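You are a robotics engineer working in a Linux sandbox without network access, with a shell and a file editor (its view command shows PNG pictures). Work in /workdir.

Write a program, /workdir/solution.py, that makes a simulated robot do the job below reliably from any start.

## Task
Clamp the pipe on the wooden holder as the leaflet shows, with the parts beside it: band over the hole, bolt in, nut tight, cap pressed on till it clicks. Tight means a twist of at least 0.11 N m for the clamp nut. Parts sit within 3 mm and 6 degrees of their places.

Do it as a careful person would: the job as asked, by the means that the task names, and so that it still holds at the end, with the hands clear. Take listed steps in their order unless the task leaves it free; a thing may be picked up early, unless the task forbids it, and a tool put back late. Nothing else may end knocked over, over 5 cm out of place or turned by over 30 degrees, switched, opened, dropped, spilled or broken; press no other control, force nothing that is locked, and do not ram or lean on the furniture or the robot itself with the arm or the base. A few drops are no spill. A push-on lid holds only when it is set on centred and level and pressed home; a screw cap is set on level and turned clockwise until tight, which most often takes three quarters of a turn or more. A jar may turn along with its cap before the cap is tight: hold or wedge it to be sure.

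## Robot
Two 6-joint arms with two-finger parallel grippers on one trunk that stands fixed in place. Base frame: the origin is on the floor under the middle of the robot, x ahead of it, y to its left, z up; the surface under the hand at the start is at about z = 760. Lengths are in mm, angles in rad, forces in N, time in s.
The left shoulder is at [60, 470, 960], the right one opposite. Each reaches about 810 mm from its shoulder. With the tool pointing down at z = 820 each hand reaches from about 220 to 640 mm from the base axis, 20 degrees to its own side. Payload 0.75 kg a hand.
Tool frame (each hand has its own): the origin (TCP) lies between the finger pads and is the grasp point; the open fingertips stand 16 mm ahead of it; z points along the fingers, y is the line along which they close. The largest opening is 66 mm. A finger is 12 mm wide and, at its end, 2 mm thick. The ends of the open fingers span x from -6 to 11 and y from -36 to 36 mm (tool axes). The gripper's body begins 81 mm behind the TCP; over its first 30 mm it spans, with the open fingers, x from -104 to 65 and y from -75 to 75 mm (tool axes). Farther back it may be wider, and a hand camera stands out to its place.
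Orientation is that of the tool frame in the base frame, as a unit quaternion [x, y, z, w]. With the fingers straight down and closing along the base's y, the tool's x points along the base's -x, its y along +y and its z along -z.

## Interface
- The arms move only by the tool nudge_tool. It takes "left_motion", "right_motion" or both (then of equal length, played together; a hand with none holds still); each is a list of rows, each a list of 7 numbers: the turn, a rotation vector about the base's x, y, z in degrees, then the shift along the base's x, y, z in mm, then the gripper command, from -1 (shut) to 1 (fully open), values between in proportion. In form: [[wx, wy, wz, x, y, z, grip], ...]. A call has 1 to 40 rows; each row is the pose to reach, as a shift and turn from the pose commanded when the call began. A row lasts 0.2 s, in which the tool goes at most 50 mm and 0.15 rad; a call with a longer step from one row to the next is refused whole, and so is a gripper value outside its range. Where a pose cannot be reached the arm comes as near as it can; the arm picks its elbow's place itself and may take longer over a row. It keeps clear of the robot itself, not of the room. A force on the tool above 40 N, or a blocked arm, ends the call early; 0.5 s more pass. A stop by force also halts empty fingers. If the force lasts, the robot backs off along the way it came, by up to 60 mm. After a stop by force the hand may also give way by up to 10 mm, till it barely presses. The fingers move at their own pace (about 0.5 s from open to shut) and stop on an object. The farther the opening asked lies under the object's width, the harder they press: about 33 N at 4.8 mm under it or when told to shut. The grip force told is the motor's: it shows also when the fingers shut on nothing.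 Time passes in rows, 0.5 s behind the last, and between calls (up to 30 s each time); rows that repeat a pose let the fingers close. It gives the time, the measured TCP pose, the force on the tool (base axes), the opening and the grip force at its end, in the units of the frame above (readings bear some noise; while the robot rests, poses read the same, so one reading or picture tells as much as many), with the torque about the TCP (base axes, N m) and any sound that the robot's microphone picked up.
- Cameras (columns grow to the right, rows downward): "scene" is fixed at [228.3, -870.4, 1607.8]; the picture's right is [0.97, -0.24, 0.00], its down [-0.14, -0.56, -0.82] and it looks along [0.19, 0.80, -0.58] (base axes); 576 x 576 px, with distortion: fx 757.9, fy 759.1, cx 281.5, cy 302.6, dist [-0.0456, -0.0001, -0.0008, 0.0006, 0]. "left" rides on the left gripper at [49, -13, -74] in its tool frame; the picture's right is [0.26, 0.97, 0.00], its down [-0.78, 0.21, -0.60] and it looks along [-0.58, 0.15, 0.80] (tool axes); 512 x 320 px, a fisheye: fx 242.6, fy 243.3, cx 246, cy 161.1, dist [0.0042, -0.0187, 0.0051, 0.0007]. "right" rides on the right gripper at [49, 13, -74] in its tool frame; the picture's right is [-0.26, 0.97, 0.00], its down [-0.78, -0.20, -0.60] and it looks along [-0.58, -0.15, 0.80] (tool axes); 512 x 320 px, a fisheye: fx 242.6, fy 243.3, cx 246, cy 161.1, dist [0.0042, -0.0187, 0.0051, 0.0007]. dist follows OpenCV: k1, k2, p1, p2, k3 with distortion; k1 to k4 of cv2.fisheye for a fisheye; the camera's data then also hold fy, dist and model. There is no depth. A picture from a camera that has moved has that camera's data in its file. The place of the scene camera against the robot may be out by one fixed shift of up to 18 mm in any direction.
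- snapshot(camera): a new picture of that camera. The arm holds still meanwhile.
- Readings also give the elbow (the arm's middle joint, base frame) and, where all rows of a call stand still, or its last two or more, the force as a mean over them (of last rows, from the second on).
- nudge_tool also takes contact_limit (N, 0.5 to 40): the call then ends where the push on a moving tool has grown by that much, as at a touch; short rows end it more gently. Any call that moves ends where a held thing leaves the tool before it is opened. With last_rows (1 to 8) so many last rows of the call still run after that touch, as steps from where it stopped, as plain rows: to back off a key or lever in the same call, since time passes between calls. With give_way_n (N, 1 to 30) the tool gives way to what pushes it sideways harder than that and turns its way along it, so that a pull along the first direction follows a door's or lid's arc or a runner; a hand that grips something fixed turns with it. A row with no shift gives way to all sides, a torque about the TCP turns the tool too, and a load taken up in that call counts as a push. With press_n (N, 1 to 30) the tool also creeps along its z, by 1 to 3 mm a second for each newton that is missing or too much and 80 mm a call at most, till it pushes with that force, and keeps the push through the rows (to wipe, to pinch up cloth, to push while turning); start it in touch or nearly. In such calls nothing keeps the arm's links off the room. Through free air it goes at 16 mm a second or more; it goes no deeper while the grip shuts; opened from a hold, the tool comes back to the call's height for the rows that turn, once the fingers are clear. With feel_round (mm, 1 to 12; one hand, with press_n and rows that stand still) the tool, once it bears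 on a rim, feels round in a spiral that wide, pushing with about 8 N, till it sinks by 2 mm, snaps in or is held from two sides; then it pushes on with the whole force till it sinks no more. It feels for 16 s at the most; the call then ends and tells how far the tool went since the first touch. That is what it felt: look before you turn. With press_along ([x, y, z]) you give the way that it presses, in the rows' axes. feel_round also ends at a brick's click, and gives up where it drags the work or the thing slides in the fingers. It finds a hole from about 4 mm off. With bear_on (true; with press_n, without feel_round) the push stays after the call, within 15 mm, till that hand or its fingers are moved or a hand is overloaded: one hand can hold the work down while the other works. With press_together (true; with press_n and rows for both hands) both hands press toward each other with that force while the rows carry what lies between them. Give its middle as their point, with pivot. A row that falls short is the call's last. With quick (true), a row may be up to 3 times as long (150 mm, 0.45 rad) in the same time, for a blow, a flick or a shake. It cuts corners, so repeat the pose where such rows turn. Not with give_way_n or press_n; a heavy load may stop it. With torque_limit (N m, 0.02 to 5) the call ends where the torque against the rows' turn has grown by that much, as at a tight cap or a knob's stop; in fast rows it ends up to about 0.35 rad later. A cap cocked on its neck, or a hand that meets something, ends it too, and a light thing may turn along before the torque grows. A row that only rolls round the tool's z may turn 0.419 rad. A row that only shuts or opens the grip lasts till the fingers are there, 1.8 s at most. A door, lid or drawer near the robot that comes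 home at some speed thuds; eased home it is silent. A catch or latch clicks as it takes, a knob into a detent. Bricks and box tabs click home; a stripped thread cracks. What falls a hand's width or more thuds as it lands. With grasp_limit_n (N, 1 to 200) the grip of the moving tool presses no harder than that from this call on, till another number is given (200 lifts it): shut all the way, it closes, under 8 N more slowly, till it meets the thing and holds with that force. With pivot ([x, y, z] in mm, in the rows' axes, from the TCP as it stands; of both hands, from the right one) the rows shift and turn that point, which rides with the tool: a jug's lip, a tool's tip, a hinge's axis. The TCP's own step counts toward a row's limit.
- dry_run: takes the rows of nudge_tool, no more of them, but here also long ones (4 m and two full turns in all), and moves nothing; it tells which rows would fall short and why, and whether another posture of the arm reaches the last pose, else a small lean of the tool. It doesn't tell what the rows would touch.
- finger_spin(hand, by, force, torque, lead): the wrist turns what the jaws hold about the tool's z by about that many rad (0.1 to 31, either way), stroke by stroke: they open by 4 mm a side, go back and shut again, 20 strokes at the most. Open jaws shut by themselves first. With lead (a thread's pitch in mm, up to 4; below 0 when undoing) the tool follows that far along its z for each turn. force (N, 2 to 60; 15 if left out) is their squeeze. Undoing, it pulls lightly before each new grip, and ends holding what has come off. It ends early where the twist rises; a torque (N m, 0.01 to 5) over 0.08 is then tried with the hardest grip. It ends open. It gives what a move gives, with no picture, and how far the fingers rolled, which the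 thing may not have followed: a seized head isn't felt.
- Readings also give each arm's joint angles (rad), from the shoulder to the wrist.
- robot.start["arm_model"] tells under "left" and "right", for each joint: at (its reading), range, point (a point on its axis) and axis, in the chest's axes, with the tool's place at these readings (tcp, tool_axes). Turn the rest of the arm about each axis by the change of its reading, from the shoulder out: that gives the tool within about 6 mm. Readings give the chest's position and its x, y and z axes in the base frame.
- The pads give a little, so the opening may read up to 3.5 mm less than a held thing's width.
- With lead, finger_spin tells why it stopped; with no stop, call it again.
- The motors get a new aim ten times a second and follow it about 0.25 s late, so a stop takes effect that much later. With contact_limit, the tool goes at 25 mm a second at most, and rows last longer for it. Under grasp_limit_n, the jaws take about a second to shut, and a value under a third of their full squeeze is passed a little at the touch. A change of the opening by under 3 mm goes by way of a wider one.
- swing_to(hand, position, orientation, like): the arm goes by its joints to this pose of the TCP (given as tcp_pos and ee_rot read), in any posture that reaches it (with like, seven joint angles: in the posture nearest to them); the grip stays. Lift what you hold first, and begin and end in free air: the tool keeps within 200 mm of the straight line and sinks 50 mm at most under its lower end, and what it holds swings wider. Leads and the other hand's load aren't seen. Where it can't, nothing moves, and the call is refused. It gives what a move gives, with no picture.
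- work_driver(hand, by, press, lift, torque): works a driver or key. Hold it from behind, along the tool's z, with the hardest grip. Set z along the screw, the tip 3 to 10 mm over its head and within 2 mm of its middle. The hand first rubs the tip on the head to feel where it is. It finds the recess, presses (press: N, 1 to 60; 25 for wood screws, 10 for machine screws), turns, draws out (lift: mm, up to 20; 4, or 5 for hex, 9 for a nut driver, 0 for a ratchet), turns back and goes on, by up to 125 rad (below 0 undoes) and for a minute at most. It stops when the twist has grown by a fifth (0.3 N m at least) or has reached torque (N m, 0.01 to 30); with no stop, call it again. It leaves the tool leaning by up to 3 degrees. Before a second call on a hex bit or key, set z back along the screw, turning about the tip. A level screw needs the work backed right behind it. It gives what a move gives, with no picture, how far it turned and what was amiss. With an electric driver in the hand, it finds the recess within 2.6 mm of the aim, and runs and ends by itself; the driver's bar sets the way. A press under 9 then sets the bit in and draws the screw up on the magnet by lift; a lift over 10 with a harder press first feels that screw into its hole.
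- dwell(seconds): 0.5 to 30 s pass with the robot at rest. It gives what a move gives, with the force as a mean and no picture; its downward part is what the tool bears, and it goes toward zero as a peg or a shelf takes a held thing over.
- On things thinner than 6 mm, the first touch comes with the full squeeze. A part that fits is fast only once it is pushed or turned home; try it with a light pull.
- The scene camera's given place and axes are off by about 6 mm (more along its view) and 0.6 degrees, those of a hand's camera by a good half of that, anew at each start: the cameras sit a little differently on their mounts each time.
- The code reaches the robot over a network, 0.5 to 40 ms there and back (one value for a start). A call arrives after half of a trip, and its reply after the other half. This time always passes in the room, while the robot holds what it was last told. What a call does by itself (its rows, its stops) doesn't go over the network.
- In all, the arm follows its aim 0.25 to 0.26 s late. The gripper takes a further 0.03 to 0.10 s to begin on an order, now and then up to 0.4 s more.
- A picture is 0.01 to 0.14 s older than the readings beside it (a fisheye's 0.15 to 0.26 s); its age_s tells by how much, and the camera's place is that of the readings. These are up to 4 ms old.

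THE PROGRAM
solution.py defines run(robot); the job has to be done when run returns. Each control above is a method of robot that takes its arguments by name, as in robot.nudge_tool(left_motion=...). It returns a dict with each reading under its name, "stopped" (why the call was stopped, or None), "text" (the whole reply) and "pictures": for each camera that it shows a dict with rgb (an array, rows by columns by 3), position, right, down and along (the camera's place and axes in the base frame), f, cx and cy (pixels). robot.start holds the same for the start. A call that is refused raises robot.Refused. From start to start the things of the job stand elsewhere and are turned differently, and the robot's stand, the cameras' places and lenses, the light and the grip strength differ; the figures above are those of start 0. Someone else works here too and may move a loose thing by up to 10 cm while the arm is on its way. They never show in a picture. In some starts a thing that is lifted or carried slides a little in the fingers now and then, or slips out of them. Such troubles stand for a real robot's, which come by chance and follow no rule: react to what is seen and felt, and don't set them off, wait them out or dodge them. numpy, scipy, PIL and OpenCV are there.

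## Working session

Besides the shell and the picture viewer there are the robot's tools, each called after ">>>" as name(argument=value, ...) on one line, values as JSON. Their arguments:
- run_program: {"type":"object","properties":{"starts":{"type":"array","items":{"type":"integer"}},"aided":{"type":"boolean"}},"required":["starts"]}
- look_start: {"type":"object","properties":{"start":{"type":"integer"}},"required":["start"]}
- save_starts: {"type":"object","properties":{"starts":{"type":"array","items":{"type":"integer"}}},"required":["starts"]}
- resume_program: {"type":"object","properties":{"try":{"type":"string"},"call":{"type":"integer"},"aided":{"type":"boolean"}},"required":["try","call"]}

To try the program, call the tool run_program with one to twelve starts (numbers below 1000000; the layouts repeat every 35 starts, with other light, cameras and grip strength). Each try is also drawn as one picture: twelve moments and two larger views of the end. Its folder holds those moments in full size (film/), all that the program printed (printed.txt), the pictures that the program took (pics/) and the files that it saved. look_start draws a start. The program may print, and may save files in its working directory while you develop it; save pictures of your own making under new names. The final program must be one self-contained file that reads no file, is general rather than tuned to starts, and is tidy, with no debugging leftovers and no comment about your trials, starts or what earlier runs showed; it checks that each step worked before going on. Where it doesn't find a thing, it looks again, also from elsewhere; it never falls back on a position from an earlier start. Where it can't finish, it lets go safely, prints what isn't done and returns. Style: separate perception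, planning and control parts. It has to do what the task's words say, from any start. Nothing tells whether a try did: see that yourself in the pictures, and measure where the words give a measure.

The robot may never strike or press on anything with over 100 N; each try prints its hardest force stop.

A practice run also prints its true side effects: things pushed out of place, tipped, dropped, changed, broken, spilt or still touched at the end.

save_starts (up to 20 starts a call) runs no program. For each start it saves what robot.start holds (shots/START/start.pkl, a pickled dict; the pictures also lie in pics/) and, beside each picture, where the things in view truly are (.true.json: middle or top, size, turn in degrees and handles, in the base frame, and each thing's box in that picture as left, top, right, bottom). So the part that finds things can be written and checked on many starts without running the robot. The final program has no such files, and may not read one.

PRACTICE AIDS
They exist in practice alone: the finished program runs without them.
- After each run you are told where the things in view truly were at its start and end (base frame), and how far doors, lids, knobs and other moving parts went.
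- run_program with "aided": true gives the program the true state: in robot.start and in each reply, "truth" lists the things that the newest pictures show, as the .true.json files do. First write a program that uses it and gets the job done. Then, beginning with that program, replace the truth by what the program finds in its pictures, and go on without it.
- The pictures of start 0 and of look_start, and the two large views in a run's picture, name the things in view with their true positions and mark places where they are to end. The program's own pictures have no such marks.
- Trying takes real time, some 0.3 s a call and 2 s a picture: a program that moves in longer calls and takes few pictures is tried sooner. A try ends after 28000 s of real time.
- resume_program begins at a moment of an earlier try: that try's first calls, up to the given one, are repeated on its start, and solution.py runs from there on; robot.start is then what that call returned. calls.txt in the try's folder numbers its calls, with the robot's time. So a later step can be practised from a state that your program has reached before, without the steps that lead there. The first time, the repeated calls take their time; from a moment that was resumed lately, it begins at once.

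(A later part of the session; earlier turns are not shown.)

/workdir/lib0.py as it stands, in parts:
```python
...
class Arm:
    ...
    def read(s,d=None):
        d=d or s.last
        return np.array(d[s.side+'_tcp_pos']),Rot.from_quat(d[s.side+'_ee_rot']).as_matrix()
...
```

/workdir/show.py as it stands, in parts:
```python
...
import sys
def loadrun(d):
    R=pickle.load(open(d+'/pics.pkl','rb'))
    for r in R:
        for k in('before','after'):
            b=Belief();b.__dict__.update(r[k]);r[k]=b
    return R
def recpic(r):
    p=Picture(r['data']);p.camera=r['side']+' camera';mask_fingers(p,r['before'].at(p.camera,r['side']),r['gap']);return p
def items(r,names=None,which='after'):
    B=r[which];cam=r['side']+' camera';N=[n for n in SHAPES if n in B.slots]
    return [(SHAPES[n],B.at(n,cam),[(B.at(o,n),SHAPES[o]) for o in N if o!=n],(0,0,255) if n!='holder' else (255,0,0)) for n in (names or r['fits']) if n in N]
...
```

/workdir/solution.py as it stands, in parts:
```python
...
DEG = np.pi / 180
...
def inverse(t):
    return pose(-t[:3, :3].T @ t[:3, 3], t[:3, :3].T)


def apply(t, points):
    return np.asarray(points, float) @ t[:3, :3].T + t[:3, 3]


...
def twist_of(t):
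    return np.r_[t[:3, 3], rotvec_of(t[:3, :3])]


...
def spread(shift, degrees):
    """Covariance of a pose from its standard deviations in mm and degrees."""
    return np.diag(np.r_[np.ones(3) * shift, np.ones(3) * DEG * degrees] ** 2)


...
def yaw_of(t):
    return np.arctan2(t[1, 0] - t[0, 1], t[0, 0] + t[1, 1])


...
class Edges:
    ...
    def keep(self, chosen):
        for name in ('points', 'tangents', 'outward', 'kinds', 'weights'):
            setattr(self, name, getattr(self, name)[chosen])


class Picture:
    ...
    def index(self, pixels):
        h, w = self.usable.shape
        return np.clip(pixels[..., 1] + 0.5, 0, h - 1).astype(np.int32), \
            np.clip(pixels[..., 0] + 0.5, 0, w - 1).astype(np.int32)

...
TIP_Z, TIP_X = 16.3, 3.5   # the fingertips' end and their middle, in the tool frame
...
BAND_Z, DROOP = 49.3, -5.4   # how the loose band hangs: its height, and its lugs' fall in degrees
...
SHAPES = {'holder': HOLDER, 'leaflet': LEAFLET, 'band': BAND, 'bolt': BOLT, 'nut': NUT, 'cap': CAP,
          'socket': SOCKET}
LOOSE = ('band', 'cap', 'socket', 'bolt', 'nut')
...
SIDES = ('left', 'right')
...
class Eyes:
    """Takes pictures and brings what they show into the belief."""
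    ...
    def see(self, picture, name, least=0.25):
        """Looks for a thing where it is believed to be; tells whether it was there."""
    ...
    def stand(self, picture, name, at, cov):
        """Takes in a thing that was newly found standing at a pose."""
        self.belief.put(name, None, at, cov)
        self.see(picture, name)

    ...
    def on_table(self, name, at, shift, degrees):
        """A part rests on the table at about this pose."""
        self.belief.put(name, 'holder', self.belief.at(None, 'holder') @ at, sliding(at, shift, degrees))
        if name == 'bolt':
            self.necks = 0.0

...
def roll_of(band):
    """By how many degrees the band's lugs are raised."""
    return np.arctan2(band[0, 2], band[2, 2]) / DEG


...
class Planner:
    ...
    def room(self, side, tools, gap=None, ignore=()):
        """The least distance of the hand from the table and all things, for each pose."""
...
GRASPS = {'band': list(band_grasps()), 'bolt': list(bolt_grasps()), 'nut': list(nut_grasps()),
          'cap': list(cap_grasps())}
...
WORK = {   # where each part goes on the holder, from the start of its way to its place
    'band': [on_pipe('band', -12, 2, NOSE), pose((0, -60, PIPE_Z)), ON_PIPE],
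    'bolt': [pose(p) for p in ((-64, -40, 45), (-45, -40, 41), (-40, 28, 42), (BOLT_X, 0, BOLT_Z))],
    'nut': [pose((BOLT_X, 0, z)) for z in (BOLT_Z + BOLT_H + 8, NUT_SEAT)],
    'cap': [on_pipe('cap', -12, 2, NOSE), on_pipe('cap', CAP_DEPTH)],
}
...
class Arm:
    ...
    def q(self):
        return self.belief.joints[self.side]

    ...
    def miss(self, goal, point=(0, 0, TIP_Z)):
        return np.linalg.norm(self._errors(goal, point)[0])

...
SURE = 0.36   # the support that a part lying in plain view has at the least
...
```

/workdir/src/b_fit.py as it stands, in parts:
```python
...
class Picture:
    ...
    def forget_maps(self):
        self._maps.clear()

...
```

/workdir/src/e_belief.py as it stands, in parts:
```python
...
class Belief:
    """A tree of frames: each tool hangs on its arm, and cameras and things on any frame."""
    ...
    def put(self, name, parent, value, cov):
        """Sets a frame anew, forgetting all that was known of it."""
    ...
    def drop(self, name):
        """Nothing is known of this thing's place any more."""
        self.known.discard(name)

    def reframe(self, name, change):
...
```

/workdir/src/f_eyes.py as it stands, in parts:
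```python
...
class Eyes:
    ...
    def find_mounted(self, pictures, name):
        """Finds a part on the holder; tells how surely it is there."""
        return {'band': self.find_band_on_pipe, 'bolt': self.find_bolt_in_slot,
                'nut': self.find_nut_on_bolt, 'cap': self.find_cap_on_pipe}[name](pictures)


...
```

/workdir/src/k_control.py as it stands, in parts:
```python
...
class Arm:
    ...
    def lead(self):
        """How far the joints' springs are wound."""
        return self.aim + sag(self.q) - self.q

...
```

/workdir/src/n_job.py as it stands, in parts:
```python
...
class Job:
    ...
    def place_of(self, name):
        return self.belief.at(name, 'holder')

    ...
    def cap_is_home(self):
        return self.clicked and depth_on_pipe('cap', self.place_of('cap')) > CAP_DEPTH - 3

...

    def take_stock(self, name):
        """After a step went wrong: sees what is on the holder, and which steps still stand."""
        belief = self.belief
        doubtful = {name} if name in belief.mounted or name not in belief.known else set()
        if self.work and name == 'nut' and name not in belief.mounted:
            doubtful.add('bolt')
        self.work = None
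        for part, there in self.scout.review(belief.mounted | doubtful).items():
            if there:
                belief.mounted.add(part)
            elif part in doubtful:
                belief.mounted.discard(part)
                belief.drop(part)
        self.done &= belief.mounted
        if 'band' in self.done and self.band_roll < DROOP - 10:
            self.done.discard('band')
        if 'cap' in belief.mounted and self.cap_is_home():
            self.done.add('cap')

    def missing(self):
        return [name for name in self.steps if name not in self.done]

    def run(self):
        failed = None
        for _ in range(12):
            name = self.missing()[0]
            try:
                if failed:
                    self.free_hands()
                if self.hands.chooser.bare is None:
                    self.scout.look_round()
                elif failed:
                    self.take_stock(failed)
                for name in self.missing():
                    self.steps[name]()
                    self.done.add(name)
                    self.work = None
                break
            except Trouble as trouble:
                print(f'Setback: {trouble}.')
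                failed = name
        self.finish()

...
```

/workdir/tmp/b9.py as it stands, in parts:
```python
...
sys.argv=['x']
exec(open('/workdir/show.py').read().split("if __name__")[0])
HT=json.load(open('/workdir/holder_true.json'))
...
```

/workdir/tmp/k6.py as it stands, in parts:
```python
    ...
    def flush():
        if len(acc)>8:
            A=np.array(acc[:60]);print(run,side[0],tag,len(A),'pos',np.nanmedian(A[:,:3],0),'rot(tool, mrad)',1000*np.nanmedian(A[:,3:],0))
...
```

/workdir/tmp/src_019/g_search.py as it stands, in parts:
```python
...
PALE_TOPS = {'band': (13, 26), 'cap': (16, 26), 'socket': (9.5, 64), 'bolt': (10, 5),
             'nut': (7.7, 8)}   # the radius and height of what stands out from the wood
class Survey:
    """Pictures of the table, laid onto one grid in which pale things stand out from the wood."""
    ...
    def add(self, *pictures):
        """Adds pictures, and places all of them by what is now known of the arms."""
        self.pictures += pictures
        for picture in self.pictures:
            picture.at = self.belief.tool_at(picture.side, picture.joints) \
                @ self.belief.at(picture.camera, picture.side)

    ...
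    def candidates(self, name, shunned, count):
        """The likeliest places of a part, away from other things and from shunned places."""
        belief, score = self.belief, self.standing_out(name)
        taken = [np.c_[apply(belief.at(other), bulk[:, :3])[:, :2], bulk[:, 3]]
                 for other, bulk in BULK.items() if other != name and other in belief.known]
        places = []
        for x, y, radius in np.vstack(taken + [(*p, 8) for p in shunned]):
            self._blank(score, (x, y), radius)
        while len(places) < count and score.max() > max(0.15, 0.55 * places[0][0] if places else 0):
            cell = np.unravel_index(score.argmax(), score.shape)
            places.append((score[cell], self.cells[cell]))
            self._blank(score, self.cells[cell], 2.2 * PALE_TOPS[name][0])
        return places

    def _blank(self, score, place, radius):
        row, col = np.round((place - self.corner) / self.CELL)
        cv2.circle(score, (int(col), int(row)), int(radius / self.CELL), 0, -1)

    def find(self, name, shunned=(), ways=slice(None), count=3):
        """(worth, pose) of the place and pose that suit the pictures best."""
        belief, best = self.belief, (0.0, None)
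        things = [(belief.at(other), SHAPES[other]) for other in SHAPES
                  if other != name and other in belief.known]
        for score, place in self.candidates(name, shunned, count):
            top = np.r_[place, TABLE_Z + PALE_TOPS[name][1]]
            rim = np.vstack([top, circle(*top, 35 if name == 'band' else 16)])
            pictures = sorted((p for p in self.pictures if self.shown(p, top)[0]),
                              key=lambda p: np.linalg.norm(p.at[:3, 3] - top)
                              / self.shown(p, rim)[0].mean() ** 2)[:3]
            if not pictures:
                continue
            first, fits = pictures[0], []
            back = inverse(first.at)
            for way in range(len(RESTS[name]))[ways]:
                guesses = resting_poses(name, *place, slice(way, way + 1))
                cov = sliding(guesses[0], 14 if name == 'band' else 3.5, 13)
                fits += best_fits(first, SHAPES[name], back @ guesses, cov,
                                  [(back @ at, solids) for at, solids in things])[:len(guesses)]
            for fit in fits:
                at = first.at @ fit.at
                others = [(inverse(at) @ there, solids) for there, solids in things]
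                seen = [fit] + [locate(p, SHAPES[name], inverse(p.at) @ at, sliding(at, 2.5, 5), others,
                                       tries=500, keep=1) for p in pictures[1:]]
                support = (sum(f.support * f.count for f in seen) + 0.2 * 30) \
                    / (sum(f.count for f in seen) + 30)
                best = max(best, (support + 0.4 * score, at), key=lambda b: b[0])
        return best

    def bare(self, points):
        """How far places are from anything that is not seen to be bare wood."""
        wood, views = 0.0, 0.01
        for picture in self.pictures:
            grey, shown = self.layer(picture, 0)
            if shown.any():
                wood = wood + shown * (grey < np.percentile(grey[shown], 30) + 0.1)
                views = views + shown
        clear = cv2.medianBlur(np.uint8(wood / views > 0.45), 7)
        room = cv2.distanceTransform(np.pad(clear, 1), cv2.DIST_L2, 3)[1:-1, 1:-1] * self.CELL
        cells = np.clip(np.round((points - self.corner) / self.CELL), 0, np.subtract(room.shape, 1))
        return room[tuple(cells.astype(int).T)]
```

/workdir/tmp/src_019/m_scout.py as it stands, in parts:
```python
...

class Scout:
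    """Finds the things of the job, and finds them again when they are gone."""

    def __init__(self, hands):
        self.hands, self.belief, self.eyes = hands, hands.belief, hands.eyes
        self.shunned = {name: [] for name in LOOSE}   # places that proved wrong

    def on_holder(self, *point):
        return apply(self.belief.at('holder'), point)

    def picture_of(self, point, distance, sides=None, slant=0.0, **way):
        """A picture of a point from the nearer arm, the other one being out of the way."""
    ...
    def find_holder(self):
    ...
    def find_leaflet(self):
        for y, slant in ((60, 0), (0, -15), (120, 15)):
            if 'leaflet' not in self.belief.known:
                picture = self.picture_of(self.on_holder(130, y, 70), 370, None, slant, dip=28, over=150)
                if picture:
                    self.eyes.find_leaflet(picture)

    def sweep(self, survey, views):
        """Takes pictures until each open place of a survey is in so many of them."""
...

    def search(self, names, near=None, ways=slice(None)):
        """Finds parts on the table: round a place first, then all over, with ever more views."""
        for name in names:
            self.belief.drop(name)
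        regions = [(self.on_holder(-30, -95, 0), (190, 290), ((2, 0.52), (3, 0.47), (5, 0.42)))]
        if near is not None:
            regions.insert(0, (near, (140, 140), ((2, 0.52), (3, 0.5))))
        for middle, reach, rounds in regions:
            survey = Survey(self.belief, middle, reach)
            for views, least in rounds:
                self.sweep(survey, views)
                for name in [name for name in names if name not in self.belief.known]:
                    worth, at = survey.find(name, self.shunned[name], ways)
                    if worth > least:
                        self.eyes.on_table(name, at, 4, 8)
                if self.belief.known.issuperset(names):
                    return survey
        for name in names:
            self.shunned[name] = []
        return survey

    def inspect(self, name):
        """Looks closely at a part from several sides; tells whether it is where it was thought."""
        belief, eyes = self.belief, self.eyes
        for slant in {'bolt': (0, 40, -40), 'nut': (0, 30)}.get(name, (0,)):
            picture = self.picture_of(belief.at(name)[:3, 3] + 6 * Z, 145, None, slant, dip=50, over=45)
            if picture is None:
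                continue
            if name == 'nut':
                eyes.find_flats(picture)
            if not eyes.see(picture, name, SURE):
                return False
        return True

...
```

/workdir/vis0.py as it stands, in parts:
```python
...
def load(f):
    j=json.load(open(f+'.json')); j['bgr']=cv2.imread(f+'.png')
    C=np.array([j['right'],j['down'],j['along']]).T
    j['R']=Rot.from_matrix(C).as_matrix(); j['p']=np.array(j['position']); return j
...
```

```bash
cd /workdir && df -h . | tail -1 && du -sh runs && cat dev.py && cat runs/019_start27/log.txt | head -60
```

```text
/dev/vda        252G  3.4G   78G   5% /
1.7G	runs
import glob,json,pickle,os,time
_src=''.join(open(f).read() for f in sorted(glob.glob('/workdir/src/[a-z]_*.py')))
exec(compile(_src,'/workdir/tmp/all.py','exec'))
open('/workdir/tmp/all.py','w').write(_src)
np.set_printoptions(precision=2,suppress=True,linewidth=200)
def loadpic(f):
    j=json.load(open(f+'.json')); j['rgb']=cv2.imread(f+'.png')[...,::-1].copy(); return j
def draw(pic,items,sc=3,crop=None,size=None,label='',rot=True):
    """items: (solids, at, others[, colour])"""
    im=cv2.resize(pic.rgb[...,::-1].copy(),None,fx=sc,fy=sc,interpolation=cv2.INTER_CUBIC);allp=[]
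    for it in items:
        e=Edges(it[0],inverse(it[1])[:3,3],it[2]);px=pic.project(apply(it[1],e.points));ok=pic.shows(px);allp.append(px)
        for p,o in zip(px,ok):
            cv2.circle(im,tuple(int(v) for v in ((p+.5)*sc-.5)*16),int(16*1.0),(it[3] if len(it)>3 else (0,0,255)) if o else (120,120,0),-1,cv2.LINE_AA,4)
    if crop is not None:
        c=np.vstack(allp[:1]).mean(0) if crop is True else crop
        im=cv2.getRectSubPix(im,(int(size[0]),int(size[1])),tuple(float(v) for v in np.round((np.array(c)+.5)*sc)+.5))
    if rot: im=im[::-1,::-1].copy()
    cv2.putText(im,label,(3,14),0,0.5,(0,0,0),3);cv2.putText(im,label,(3,14),0,0.5,(0,255,255),1)
    return im
def sheet(ims,cols,out='/workdir/tmp/a.png'):
    ims=list(ims)
    while len(ims)%cols: ims.append(ims[0]*0)
    cv2.imwrite(out,np.vstack([np.hstack(ims[i:i+cols]) for i in range(0,len(ims),cols)]))
def calibrate_geometry(make,g,free,data,iters=4,verbose=True):
    """data: list of dict(pic,at,prior,cov,others,args); make(g,*args)->solids"""
    for it in range(iters):
        H=np.eye(len(free))*0.3;b=np.zeros(len(free));sup=[]
        for d in data:
            args=d.get('args',());S=make(g,*args);oth=d.get('others',())
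            f=refine(d['pic'],S,d['at'],d['prior'],d['cov'],oth);d['at']=f.at;d['fit']=f;sup.append(f.support)
            eye=inverse(f.at)[:3,3];e=Edges(S,eye,oth);e.keep(d['pic'].shows(d['pic'].project(apply(f.at,e.points))))
            px,n,mo=linearise(d['pic'],e,f.at);rate=np.einsum('ni,nij->nj',n,mo)
            off,st=edge_candidates(d['pic'],e,px,n,5);bel=st/(1+(off/(2.5 if it<iters-2 else 1.3))**2)**2;k=bel.argmax(1);i=np.arange(len(k));w=bel[i,k]*e.weights;r=off[i,k]
            J=[]
            for name in free:
                g2=dict(g);g2[name]+=0.002;S2=make(g2,*args)
                P=np.vstack([x[0] for s in S2 if s.weight for x in s.edges(eye)]);P0=np.vstack([x[0] for s in S if s.weight for x in s.edges(eye)])
                if len(P)!=len(P0): J.append(np.zeros(len(px)));continue
                idx=np.abs(e.points[:,None]-P0[None]).sum(2).argmin(1) if name==free[0] or 'idx' not in d else d['idx'];d['idx']=idx
                J.append(np.einsum('ni,ni->n',d['pic'].project(apply(f.at,P[idx]))-px,n)/0.002)
            d.pop('idx',None)
            J=np.array(J).T;Wp=np.linalg.inv(d['cov']);away=twist_of(inverse(d['prior'])@f.at)
            A=rate.T@(rate*w[:,None])+Wp;B=rate.T@(J*w[:,None]);a=rate.T@(w*r)-Wp@away
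            H+=J.T@(J*w[:,None])-B.T@np.linalg.solve(A,B);b+=J.T@(w*r)-B.T@np.linalg.solve(A,a)
        s=np.linalg.solve(H,b)
        for n_,v in zip(free,s): g[n_]+=float(v)
        if verbose: print(it,'sup %.3f'%np.mean(sup),'step %.2f'%np.abs(s).max())
    print(' '.join('%s=%.2f(%.2f)'%(n_,g[n_],v) for n_,v in zip(free,np.sqrt(np.diag(np.linalg.inv(H))))))
    return g
def nominal_mount(side):
    sg=1 if side=='left' else -1
    al=np.array([-0.577,0.153*sg,0.8023]);rt=np.array([0.256*sg,0.9667,0])
    return pose([48.4,-13*sg,-73.6],Rotation.from_matrix(np.array([rt,np.cross(al,rt),al]).T).as_matrix())
def handpic(f,gap=66.1,mount=None):
    side='left' if 'left' in os.path.basename(f) else 'right'
    pic=Picture(loadpic(f))
    if mount is None:
        M=nominal_mount(side);mount=inverse(locate(pic,finger_edges(gap),inverse(M),carried(M,spread(2.8,0.3))).at);pic._maps={}
    mask_fingers(pic,mount,gap);pic.mount=mount;pic.side=side
    return pic
LAYOUT 27 [517.3, 159.7]
LOOK_ROUND  #0 t1
  #0 l leaflet ok 0.56 n77 d2.1/1 (166.4 61.5 -0.0) t0 y-17 E(0.7 0.2 -0.0) T t0 y-17
  #3 l holder ok 0.57 n340 d7.6/1 
  #3 l leaflet ok 0.58 n28 d0.8/0 (167.3 61.8 0.0) t0 y-17 E(1.6 0.5 0.0) T t0 y-17
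  #5 l leaflet ok 0.59 n39 d0.4/0 (167.2 61.7 0.2) t0 y-17 E(1.5 0.4 0.2) T t0 y-17
  #8 r holder ok 0.52 n460 d18.2/3 
  #8 r leaflet ok 0.52 n51 d0.9/0 (167.0 61.9 0.3) t0 y-17 E(1.3 0.6 0.3) T t0 y-17
  #10 r leaflet ok 0.42 n52 d0.6/0 (167.0 62.0 0.4) t0 y-17 E(1.3 0.7 0.4) T t0 y-17
SEARCH  #10 t54
  #12 r holder ok 0.50 n250 d3.1/0 
  #18 r holder ok 0.50 n121 d5.4/0 
  #27 l holder ok 0.52 n316 d2.9/0 
  #32 find band 0.66 ('(74 -185 16)', 'T', '(58 -181 13)') n8
  #32 find cap 0.67 ('(-112 -121 0)', 'T', '(-111 -121 13)') n8
  #32 find socket 0.42 ('(-226 -109 0)', 'T', '(-94 -62 32)') n8
  #32 find bolt 0.65 ('(-160 -42 0)', 'T', '(-160 -42 15)') n8
  #32 find nut 0.56 ('(-173 -124 0)', 'T', '(-172 -124 4)') n8
  #45 l holder ok 0.64 n131 d3.8/0 
  #52 r holder NO 0.00 n0 d0.0/0 
  #52 find socket 0.63 ('(-95 -61 0)', 'T', '(-94 -62 32)') n16
FIT_BAND  #52 t850
INSPECT band #52 t850
  #54 r band ok 0.37 n233 d0.6/0 (73.7 -184.3 16.0) r-10.7 y-12 E(0.7 -0.3 -0.0) T t11 y-11
  #54 plan band ('right', 20, '(-149 -241 16)')
PICK right band #54 t862
  #57 r band ok 0.39 n214 d4.0/0 (73.4 -183.5 16.0) r-10.8 y-12 E(0.4 0.5 -0.0) T t11 y-11
  #60 r band ok 0.40 n202 d1.0/0 (73.5 -183.6 16.0) r-10.8 y-12 E(0.4 0.5 -0.0) T t11 y-11
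  #64 r band ok 0.37 n160 d0.6/0 (73.5 -183.6 16.0) r-10.8 y-12 E(0.4 0.5 -0.0) T t11 y-11
  #69 settle r False n4 q2 0.94 (-0.1 -0.9 -1.2)(-0.8 -0.1 -0.2) F(9 4 -4)
  #70 line r (-1.2 2.1 0.7)(0.3 -0.2 0.1) F(6 5 -1)
  #71 set_gap r 31.6 f 21.6
  #73 r band ok 0.32 n165 d3.3/3 (72.5 -182.4 47.9) r-9.1 y-15 E(0.6 0.5 -0.7) T t10 y-14 slip(-3 1 -0 -1 1 -3)
PUT_DOWN right #73 t922
  #75 r band ok 0.37 n168 d1.2/3 (-148.3 -239.0 48.7) r-4.4 y61 E(0.4 -1.9 0.0) T t12 y63 slip(-4 1 -1 2 0 -3)
  #78 line r (-1.0 -0.5 1.8)(-0.3 0.3 -0.1) F(-4 -4 3)
INSPECT band #81 t948
  #84 r band ok 0.40 n239 d3.0/4 (-150.3 -242.1 15.8) r-5.0 y64 E(0.1 -2.5 -0.3) T t11 y63
  #84 plan band ('left', 36, False)
PICK left band #84 t958
  #88 l band ok 0.37 n215 d3.2/0 (-150.2 -240.7 15.8) r-4.9 y64 E(0.2 -1.1 -0.3) T t11 y63
  #91 l band ok 0.35 n181 d0.4/0 (-150.1 -240.6 15.8) r-4.9 y64 E(0.3 -1.0 -0.3) T t11 y63
  #94 l band ok 0.31 n123 d0.8/0 (-150.1 -240.4 15.8) r-4.9 y64 E(0.3 -0.8 -0.2) T t11 y63
  #99 line l (-1.0 1.2 -0.5)(0.2 0.2 0.1) F(0 -3 1)
  #100 set_gap l 31.6 f 21.9
  #102 l band ok 0.36 n80 d1.2/0 (-150.6 -236.1 44.4) r-4.6 y63 E(-0.3 0.7 -0.9) T t12 y64 slip(1 1 0 0 0 -0)
SLIP_ON  #102 t1016
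  #105 l band ok 0.31 n75 d0.5/1 (1.6 -133.0 66.1) r-0.2 y0 E(0.9 1.6 1.1) T t13 y0 slip(1 0 0 -0 0 -0)
  #107 l band ok 0.32 n74 d0.3/0 (0.9 -133.2 63.7) r0.2 y0 E(1.2 1.4 1.8) T t13 y0 slip(1 -0 0 -1 0 -0)
  #108 r band ok 0.34 n178 d2.1/1 (0.7 -134.4 62.9) r-0.6 y1 E(1.1 0.1 0.8) T t13 y0 slip(1 -1 -0 -1 -0 0)
  #113 l band ok 0.33 n71 d0.1/1 (1.0 -124.7 60.8) r0.2 y-0 E(1.3 0.1 0.9) T t12 y-1 slip(1 -1 -0 -1 0 -0)
  #114 r band ok 0.38 n187 d0.7/1 (0.8 -125.3 60.6) r-0.3 y-0 E(1.1 -0.6 0.5) T t12 y-1 slip(1 -1 -0 -1 -0 0)
  #119 settle l True n5 q2 0.83 (-1.0 0.4 -0.0)(0.8 0.3 -0.4) F(-9 6 -0)
  #120 line l (-6.9 -16.4 -1.6)(-1.1 -1.0 -0.7) F(4 -7 -3)
  #121 l band ok 0.30 n75 d0.5/2 (-6.2 -117.9 47.9) r0.1 y-2 E(1.1 0.3 0.9) T t1 y-1 slip(2 -1 -1 1 1 -1)
  #122 r band ok 0.39 n215 d0.8/1 (-6.4 -118.5 47.5) r-0.8 y-2 E(0.9 -0.3 0.2) T t1 y-1 slip(1 -1 -1 1 -0 -1)
  #123 line l (-1.8 0.9 -7.4)(0.5 0.4 0.1) F(5 -4 -4)
  #124 l band ok 0.33 n68 d0.1/1 (-1.7 -126.1 53.4) r0.4 y1 E(0.7 -0.7 0.5) T t13 y1 slip(2 -1 -1 0 -0 0)
  #125 r band ok 0.36 n199 d0.8/1 (-2.0 -126.1 52.9) r-0.3 y1 E(0.3 -0.7 0.9) T t13 y1 slip(1 -1 -1 0 -1 -0)
  #128 l band ok 0.34 n69 d0.2/1 (0.1 -124.3 61.4) r1.3 y0 E(1.4 -0.6 0.8) T t14 y0 slip(2 -1 -1 0 -0 0)
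```

```bash
cd /workdir && python3 - <<'EOF'
import re
p='src/g_search.py'; s=open(p).read()
s=s.replace("""        for x, y, radius in np.vstack(taken + [(*p, 8) for p in shunned]):
            self._blank(score, (x, y), radius)
""","""        for x, y, radius in np.vstack(taken + [(*p, 4) for p in shunned]):
            self._blank(score, (x, y), radius + 0.5 * PALE_TOPS[name][0])
""")
s=s.replace("""                best = max(best, (support + 0.4 * score, at), key=lambda b: b[0])
        return best
""","""                best = max(best, (support + 0.4 * score, at), key=lambda b: b[0])
            for picture in pictures:
                picture.forget_maps()
        return best
""")
s=s.replace('''    def bare(self, points):
        """How far places are from anything that is not seen to be bare wood."""
''','''    def bare_wood(self):
        """A function that tells how far places are from anything not seen to be bare wood."""
''')
s=s.replace("""        cells = np.clip(np.round((points - self.corner) / self.CELL), 0, np.subtract(room.shape, 1))
        return room[tuple(cells.astype(int).T)]
""","""        corner, last = self.corner, np.subtract(room.shape, 1)
        return lambda places: room[tuple(np.clip((places - corner) / Survey.CELL, 0, last).astype(int).T)]
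""")
s=s.replace("""        self.pictures += pictures
        for picture in self.pictures:
""","""        self.pictures += pictures
        for picture in self.pictures:
            picture.forget_maps()
""")
open(p,'w').write(s)

p='src/m_scout.py'; s=open(p).read()
s=s.replace('''

class Scout:
''','''
ON_HOLDER = {'band': 0.28, 'bolt': 0.28, 'nut': 0.28, 'cap': 0.28}   # the least support of a part there


class Scout:
''',1)
a=s.index('    def search(self'); b=s.index('    def inspect(')
s=s[:a]+'''    def pick_out(self, survey, names, least, **how):
        """Takes in the parts that a survey shows well enough; of look-alikes, the surest first."""
        found = {name: survey.find(name, self.shunned[name], **how) for name in names}
        while found:
            name = max(found, key=lambda name: found[name][0])
            worth, at = found.pop(name)
            if worth < least:
                return
            self.eyes.on_table(name, at, 4, 8)
            for other, (worth, there) in found.items():
                if worth > least and np.linalg.norm(there[:2, 3] - at[:2, 3]) < 35:
                    found[other] = survey.find(other, self.shunned[other], **how)

    def search(self, names, near=None, ways=slice(None)):
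        """Finds parts on the table: round a place first, then all over, with ever more views."""
        known = self.belief.known
        known.difference_update(names)
        regions = [(self.on_holder(-30, -95, 0), (190, 290), ((2, 0.52), (3, 0.47), (5, 0.42)))]
        if near is not None:
            regions.insert(0, (near, (140, 140), ((2, 0.52), (3, 0.5))))
        for middle, reach, rounds in regions:
            survey = Survey(self.belief, middle, reach)
            for views, least in rounds:
                self.sweep(survey, views)
                for group in (('band',), ('cap',), ('socket', 'bolt', 'nut')):
                    self.pick_out(survey, [name for name in group if name in names and name not in known],
                                  least, ways=ways, count=2 * views)
                if known.issuperset(names):
                    return survey
        for name in names:
            self.shunned[name] = []
        return survey

    def look_round(self):
        self.find_holder()
        self.find_leaflet()
        self.hands.chooser.bare = self.search(LOOSE, ways=slice(0, 1)).bare_wood()

'''+s[b:]
s=s.replace("if not eyes.see(picture, name, SURE):","if not eyes.see(picture, name, SURE[name]):")
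s+='''
    def review(self, names):
        """Looks at the holder from several sides; tells for each part whether it is on it."""
        supports = {name: [] for name in ON_HOLDER if name in names}
        for slant in (0, 35, -35) if names else ():
            picture = self.picture_of(self.on_holder(-25, -25, 55), 160, None, slant, dip=55, over=70)
            if picture and self.eyes.see(picture, 'holder'):
                for name, found in supports.items():
                    found.append(self.eyes.find_mounted([picture], name))
        return {name: np.mean(found) > ON_HOLDER[name] for name, found in supports.items() if found}
'''
open(p,'w').write(s)

p='src/e_belief.py'; s=open(p).read()
s=s.replace('''        """Nothing is known of this thing's place any more."""
        self.known.discard(name)
''','''        """The thing is gone from its place, which is kept only as a hint where to search."""
        self.known.discard(name)
        self.mounted.discard(name)
''')
open(p,'w').write(s)

p='src/n_job.py'; s=open(p).read()
a=s.index('    def take_stock(self'); b=s.index('    def missing(')
s=s[:a]+'''    def take_stock(self, name):
        """After a step went wrong: sees what is on the holder, and which steps still stand."""
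        belief, doubtful = self.belief, {}
        if name in belief.mounted or name in belief.slots and name not in belief.known \\
                and min(np.linalg.norm((self.place_of(name) - at)[:3, 3]) for at in WORK[name]) < 40:
            doubtful[name] = self.place_of(name)
        if self.work and name == 'nut' and name not in belief.mounted:
            doubtful['bolt'] = self.place_of('bolt')
        self.work = None
        for part, there in self.scout.review(belief.mounted.union(doubtful)).items():
            if there:
                belief.mounted.add(part)
            elif part in doubtful:
                belief.put(part, 'holder', doubtful[part], spread(30, 30))
                belief.drop(part)
        self.done &= belief.mounted
        if 'band' in self.done and self.band_roll < DROOP - 10:
            self.done.discard('band')
        if 'cap' in belief.mounted and self.cap_is_home():
            self.done.add('cap')

'''+s[b:]
s=s.replace("""        for _ in range(12):
            name = self.missing()[0]
            try:
""","""        for _ in range(12):
            name = failed
            try:
""")
s=s.replace("""                failed = name
""","""                failed = name or 'band'
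""")
open(p,'w').write(s)
EOF
cat > hooks.py <<'EOF'
# ---------------- dev hooks ----------------
import pickle as _pk, copy as _copy, time as _time, json as _json, traceback as _tb, resource as _res
np.set_printoptions(precision=2,suppress=True,linewidth=200)
import builtins as _bi
_logf=open('log.txt','w');_picf=open('pics.stream','wb');_callf=open('calls.stream','wb')
def print(*a,**k): _bi.print(*a,**k,file=_logf); _logf.flush()
def _dump(f,x): _pk.dump(x,f);f.flush()
_CAP=650
class _Cap(Exception): pass
_D=dict(grip={},truth={},fresh=set(),calls=0,wall={},H=None,t0=_time.time(),lay=None,moved={})
_NAMES=dict(band='steel band clamp',bolt='short carriage bolt',nut='clamp nut',cap='white end cap',socket='tall socket',leaflet='clamp leaflet')
_BACK={v:k for k,v in _NAMES.items()}
def _v(v,f='%.1f'): return '('+' '.join(f%x for x in v)+')'
def _tw(t): d=twist_of(t); return _v(d[:3])+_v(d[3:]/DEG)
def _slim(rep): return {a:b for a,b in rep.items() if a not in('pictures','truth','text')}
class _Robot:
    def __init__(s,r):
        _dump(_callf,('start',{},_slim(r.start),0)); s._r=r; s.start=r.start; s.Refused=r.Refused; s._note(r.start)
        if 'nut' in _D['truth']:
            HT=_json.load(open('/workdir/holder_true.json'))
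            for k in HT:
                tt=[t for c in('scene','left','right') for t in _json.load(open(f'/workdir/shots/{k}/pics/000_{c}.true.json'))['things'] if t['name']=='clamp nut']
                if np.allclose(tt[0]['centre'],_D['truth']['nut']['centre'],atol=1.5): _D['lay']=int(k);_D['H']=np.r_[HT[k][:2],760];print('LAYOUT',k,HT[k][:2])
    def _note(s,rep):
        if rep.get('truth') is not None: _D['fresh']=set()
        for t in rep.get('truth',[]) or []:
            n=_BACK.get(t['name'],t['name']);o=_D['truth'].get(n);B=_D.get('B')
            if o and B and np.linalg.norm(np.subtract(o['centre'],t['centre']))>8 and n not in _D['grip'] and B.parents.get(n)=='holder' and n not in B.mounted: print('  MOVED',n,o['centre'],'->',t['centre'],t['yaw'],t['tilt'],'at #%d'%_D['calls'])
            _D['truth'][n]=t;_D['fresh'].add(n)
            if B and B.parents.get(n) not in SIDES: _D['grip'].pop(n,None)
    def __getattr__(s,k):
        f=getattr(s._r,k)
        def g(**kw):
            if _D['calls']>=_CAP: raise _Cap()
            _D['calls']+=1;t=_time.time()
            rep=f(**kw); t=_time.time()-t; s._note(rep); _dump(_callf,(k,kw,_slim(rep),t))
            w=_D['wall'].setdefault(k,[0,0]);w[0]+=1;w[1]+=t
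            head=' '.join(l for l in rep['text'].split('\n') if not l.startswith(('time_s','left_','right_','chest')) and 'joints allow a turn' not in l and 'stops so far' not in l)
            if k!='snapshot' and (rep['stopped'] or head): print('  #%d %s: %s'%(_D['calls'],k,head[:200].replace('\n',' ')))
            return rep
        return g
_MID=dict(band=(-16,0,0),bolt=(0,0,15),nut=(0,0,4.15),cap=(0,0,13.5),socket=(0,0,32),leaflet=(0,0,94))
def _state(B,n):
    h=B.at(n,'holder');c=apply(h,_MID[n]);x=_v(h[:3,3])
    x+=' r%.1f y%.0f'%(roll_of(h),yaw_of(h)/DEG) if n=='band' else ' t%.0f y%.0f'%(np.arccos(np.clip(h[2,2],-1,1))/DEG,yaw_of(h)/DEG)
    if n in _D['fresh'] and _D['H'] is not None:
        t=_D['truth'][n];x+=' E'+_v(c-(t['centre']-_D['H']))+' T t%d y%d'%(t['tilt'],t['yaw']+90*(n in('band','nut','leaflet')))
    if B.parents[n] in SIDES and n in _D['grip']: x+=' slip'+_v(twist_of(inverse(_D['grip'][n])@B.at(n,B.parents[n]))*[1,1,1,57,57,57],'%.0f')
    return x
def _lean(B): return dict(B.__dict__,cov=None)
_pic0=Eyes.picture
def _picture(self,side,data=None):
    _D['B']=self.belief
    data=data or self.robot.snapshot(camera=side)['pictures'][side]
    p=_pic0(self,side,data); p.no=_D['calls']; p.key=(p.no,side); p.fits={}
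    _dump(_picf,dict(kind='pic',key=p.key,no=p.no,side=side,data=dict(data,rgb=cv2.imencode('.png',np.asarray(data['rgb']))[1]),gap=self.arms[side].gap,gaps={s:a.gap for s,a in self.arms.items()},holding={s:a.holding for s,a in self.arms.items()},before=self.belief.__dict__,truth={k:_D['truth'][k] for k in _D['fresh']},H=_D['H'],where=[f.name for f in _tb.extract_stack()[-9:-1]]))
    return p
Eyes.picture=_picture
_fit0=Eyes.fit
def _fit(self,picture,name,*a,**k):
    f=_fit0(self,picture,name,*a,**k); picture.fits[name]=f; return f
Eyes.fit=_fit
_see0=Eyes.see
def _see(self,picture,name,*a,**k):
    pre=self.belief.at(name,picture.camera); ok=_see0(self,picture,name,*a,**k); f=picture.fits[name]
    d=twist_of(inverse(pre)@self.belief.at(name,picture.camera));B=self.belief
    if name!='holder' or not ok or np.linalg.norm(d[:3])>2.5: print('  #%d %s %s %s %.2f n%d d%.1f/%.0f %s'%(picture.no,picture.side[0],name,'ok' if ok else 'NO',f.support,f.count,np.linalg.norm(d[:3]),np.linalg.norm(d[3:])/DEG,'' if name=='holder' else _state(B,name)))
    _dump(_picf,dict(kind='see',key=picture.key,name=name,fit=f.__dict__,after=_lean(B))); return ok
Eyes.see=_see
_hang0=Belief.hang
def _hang(self,name,parent):
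    _hang0(self,name,parent)
    if parent in SIDES: _D['grip'][name]=self.at(name,parent)
Belief.hang=_hang
def _wrap(cls,k,show,before=None):
    f=getattr(cls,k)
    def g(self,*a,**kw):
        if before: print('%s #%d t%.0f'%(before(self,*a,**kw),_D['calls'],_time.time()-_D['t0']))
        n=_D['calls'];r=f(self,*a,**kw);t=show and show(self,r,_D['calls']-n,*a,**kw)
        if t: print('  #%d %s %s'%(_D['calls'],k,t))
        return r
    setattr(cls,k,g)
def _F(s): return ' F'+_v(s.reply[s.side+'_contact_force'],'%.0f')
def _err(s,goal):
    m=s.miss(np.reshape(goal,(-1,4,4))[-1])
    return _v(-m[:3])+_v(-m[3:]/DEG)+_F(s)
def _tip(s): return _v(apply(s.belief.at(s.side,'holder'),(0,0,TIP_Z)))
_wrap(Arm,'settle',lambda s,r,n,goal,*a,**k:'%s %s n%d q2 %.2f %s'%(s.side[0],r,n,s.q[2],_err(s,goal)) if n>0 else '')
_wrap(Arm,'step',lambda s,r,n,goal,*a,**k:'%s %s tip%s'%(s.side[0],_err(s,goal),_tip(s)) if k.get('rest') or len(a)>3 else '')
_wrap(Arm,'line',lambda s,r,n,goal,*a,**k:'%s %s tip%s'%(s.side[0],_err(s,goal),_tip(s)) if k.get('touching') or (s.holding and (a[:1] or [20])[0]<=6) else '')
_wrap(Arm,'set_gap',lambda s,r,n,gap,*a,**k:'%s %.1f f %.1f'%(s.side[0],r,s.reply[s.side+'_finger_force']) if gap==0 or abs(r-gap)>2 else '')
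_wrap(Arm,'roll',lambda s,r,n,a,**k:'%.0f %s q5 %.3f lag %.0f M %.2f gap %.1f tip%s'%(a/DEG,r,s.q[5],1000*s.lead[5],s.twist,s.gap,_tip(s))+_F(s))
_wrap(Arm,'push',lambda s,r,n,f,*a,**k:'%s%s tip%s lead%s'%(_v(f,'%.0f'),_F(s),_tip(s),_v(s.lead*1000,'%.0f')))
_wrap(Survey,'find',lambda s,r,n,name,*a,**k:'%s %.2f %s n%d'%(name,r[0],None if r[1] is None else (_v((s.belief.at(None,'holder')@r[1])[:3,3],'%.0f'),'T',name in _D['truth'] and _D['H'] is not None and _v(_D['truth'][name]['centre']-_D['H'],'%.0f')),len(s.pictures)))
_wrap(Chooser,'plan',lambda s,r,n,name,*a,**k:'%s %s'%(name,r and (r[0],GRASPS[name].index(r[1]),r[3] is not None and _v((s.belief.at(None,'holder')@r[3])[:3,3],'%.0f'))))
_wrap(Scout,'review',lambda s,r,n,*a,**k:str(r))
for _c,_ks in ((Job,'fit_band fit_bolt fit_nut fit_cap free_hands take_stock slip_on shove_band hook_band carry_band seat_bolt start_nut press_cap reach_for_nut wriggle'),(Scout,'look_round search inspect'),(Hands,'pick put_down lay_aside'),(Spanner,'tighten wrench'),(Fitting,'leave back_out')):
    for _k in _ks.split():
        _wrap(_c,_k,None,lambda s,*a,_k=_k,**k:_k.upper()+' '+' '.join(x for x in a if isinstance(x,str)))
_run0=run
def run(robot):
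    try: _run0(_Robot(robot))
    except _Cap: print('CAPPED')
    except Exception: print(_tb.format_exc());raise
    finally:
        print('END calls',_D['calls'],'wall %.0f cpu %.0f mem %.0f'%(_time.time()-_D['t0'],_time.process_time(),_res.getrusage(0).ru_maxrss/1024),{k:(v[0],round(v[1])) for k,v in _D['wall'].items()})
EOF
python3 - <<'EOF'
p='/workdir/show.py'; s=open(p).read()
a=s.index('def loadrun'); b=s.index('def recpic')
s=s[:a]+'''def stream(f):
    with open(f,'rb') as h:
        while True:
            try: yield pickle.load(h)
            except (EOFError,pickle.UnpicklingError): return
def loadrun(d,keep=lambda r:True):
    if os.path.exists(d+'/pics.stream'):
        R={}
        for x in stream(d+'/pics.stream'):
            if x['kind']=='pic':
                if keep(x): x['data']['rgb']=cv2.imdecode(x['data']['rgb'],1);x['after']=x['before'];x['fits']={};R[x['key']]=x
            elif x['key'] in R: r=R[x['key']];r['after']=x['after'];r['fits'][x['name']]=x['fit']
        R=list(R.values())
    else: R=pickle.load(open(d+'/pics.pkl','rb'))
    for r in R:
        for k in('before','after'):
            b=Belief();b.__dict__.update(r[k]);r[k]=b
            if b.cov is None: b.cov=np.zeros((6*len(b.slots),)*2)
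    return R
'''+s[b:]
s=s.replace("N=[n for n in SHAPES if n in B.slots]","N=[n for n in SHAPES if n in B.known]")
open(p,'w').write(s)
EOF
python3 build.py hooks.py && python3 -m pyflakes solution.py 2>&1 | head; grep -n "belief.drop\|\.drop(" src/*.py
```

```text
python3.13: No module named pyflakes
src/k_control.py:109:            self.belief.drop(name)
src/m_scout.py:53:            belief.drop('holder')
src/m_scout.py:54:            belief.drop('leaflet')
src/n_job.py:392:                belief.drop(part)
```

```bash
cd /workdir && cat > lint.py <<'EOF'
"""undefined globals, unused globals / methods / attributes in the build without hooks"""
import glob,symtable,builtins,ast,re,collections
src=''.join(open(f).read() for f in sorted(glob.glob('/workdir/src/[a-z]_*.py')))
top=symtable.symtable(src,'s','exec');defined={s.get_name() for s in top.get_symbols() if s.is_assigned() or s.is_imported() or s.is_namespace()}
def walk(t):
    for s in t.get_symbols():
        if s.is_global() and s.is_referenced() and s.get_name() not in defined and not hasattr(builtins,s.get_name()): print('UNDEFINED',s.get_name(),'in',t.get_name())
        if t.get_type()=='function' and s.is_local() and not s.is_referenced() and not s.get_name().startswith(('_','.')) and s.get_name()!='self' and not any(s.get_name() in [x.get_name() for x in c.get_symbols()] for c in t.get_children()): print('unused local',s.get_name(),'in',t.get_name())
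    for c in t.get_children(): walk(c)
walk(top)
tree=ast.parse(src);loads=collections.Counter();attrs=collections.Counter();sets=set()
for n in ast.walk(tree):
    if isinstance(n,ast.Name) and isinstance(n.ctx,ast.Load): loads[n.id]+=1
    if isinstance(n,ast.Attribute):
        if isinstance(n.ctx,ast.Load): attrs[n.attr]+=1
        else: sets.add(n.attr)
print('unused globals',[d for d in defined if not loads[d]])
meth={f.name for c in tree.body if isinstance(c,ast.ClassDef) for f in c.body if isinstance(f,ast.FunctionDef)}
print('unused methods',[m for m in meth if not attrs[m] and not m.startswith('__')]);print('unused attrs',[a for a in sets if not attrs[a]])
own=collections.Counter()
for n in ast.walk(tree):
    if isinstance(n,ast.Attribute) and isinstance(n.ctx,ast.Load):
        b=n.value; b=b.id if isinstance(b,ast.Name) else b.attr if isinstance(b,ast.Attribute) else None
        if b in('self','arm','hands','belief','eyes','work','scout','chooser','planner','spanner','picture','survey','grasp','fit') and n.attr not in meth|sets: print('unknown attribute',b,n.attr,n.lineno)
print('lines',src.count('\n'),'longest',max(map(len,src.split('\n'))))
EOF
python3 lint.py
```

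```text
unused local step in __init__
unused local eye in edges
unused local eye in hides
unused local margin in hides
unused local i in genexpr
unused local i in genexpr
unused local xx in edge_maps
unused local xy in edge_maps
unused local yy in edge_maps
unused local d in genexpr
unused local size in search
unused local at in seen_from
unused local gap in finger_pieces
unused local blade in finger_pieces
unused local knuckle in finger_pieces
unused local root in finger_pieces
unused local corners in mask_fingers
unused local x in resting_poses
unused local y in resting_poses
unused local name in in_the_way
unused local belief in in_the_way
unused local others in best_place
unused local y in find_bolt_in_slot
unused local y in find_nut_on_bolt
unused local soft in standing_out
unused local belief in candidates
unused local belief in find
unused local others in find
unused local back in route
unused local name in plan
unused local taker in detour
unused local start in _send
unused local push in wriggle
unused globals ['TIP_X', 'PIPE_R', 'run', 'frame_along']
unused methods ['rays']
unused attrs []
unknown attribute picture DIRECTIONS 386
unknown attribute self CELL 1186
unknown attribute self DIRECTIONS 338
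unknown attribute belief argmax 462
unknown attribute self CELL 1070
unknown attribute self CELL 1071
unknown attribute self CELL 1111
unknown attribute self CELL 1142
unknown attribute self DIRECTIONS 329
unknown attribute self CELL 1143
unknown attribute picture DIRECTIONS 386
lines 2575 longest 112
```

```bash
cd /workdir && sed -i 's/        if t.get_type()==.function. and s.is_local.*$//' lint.py
```

```text
(no output)
```

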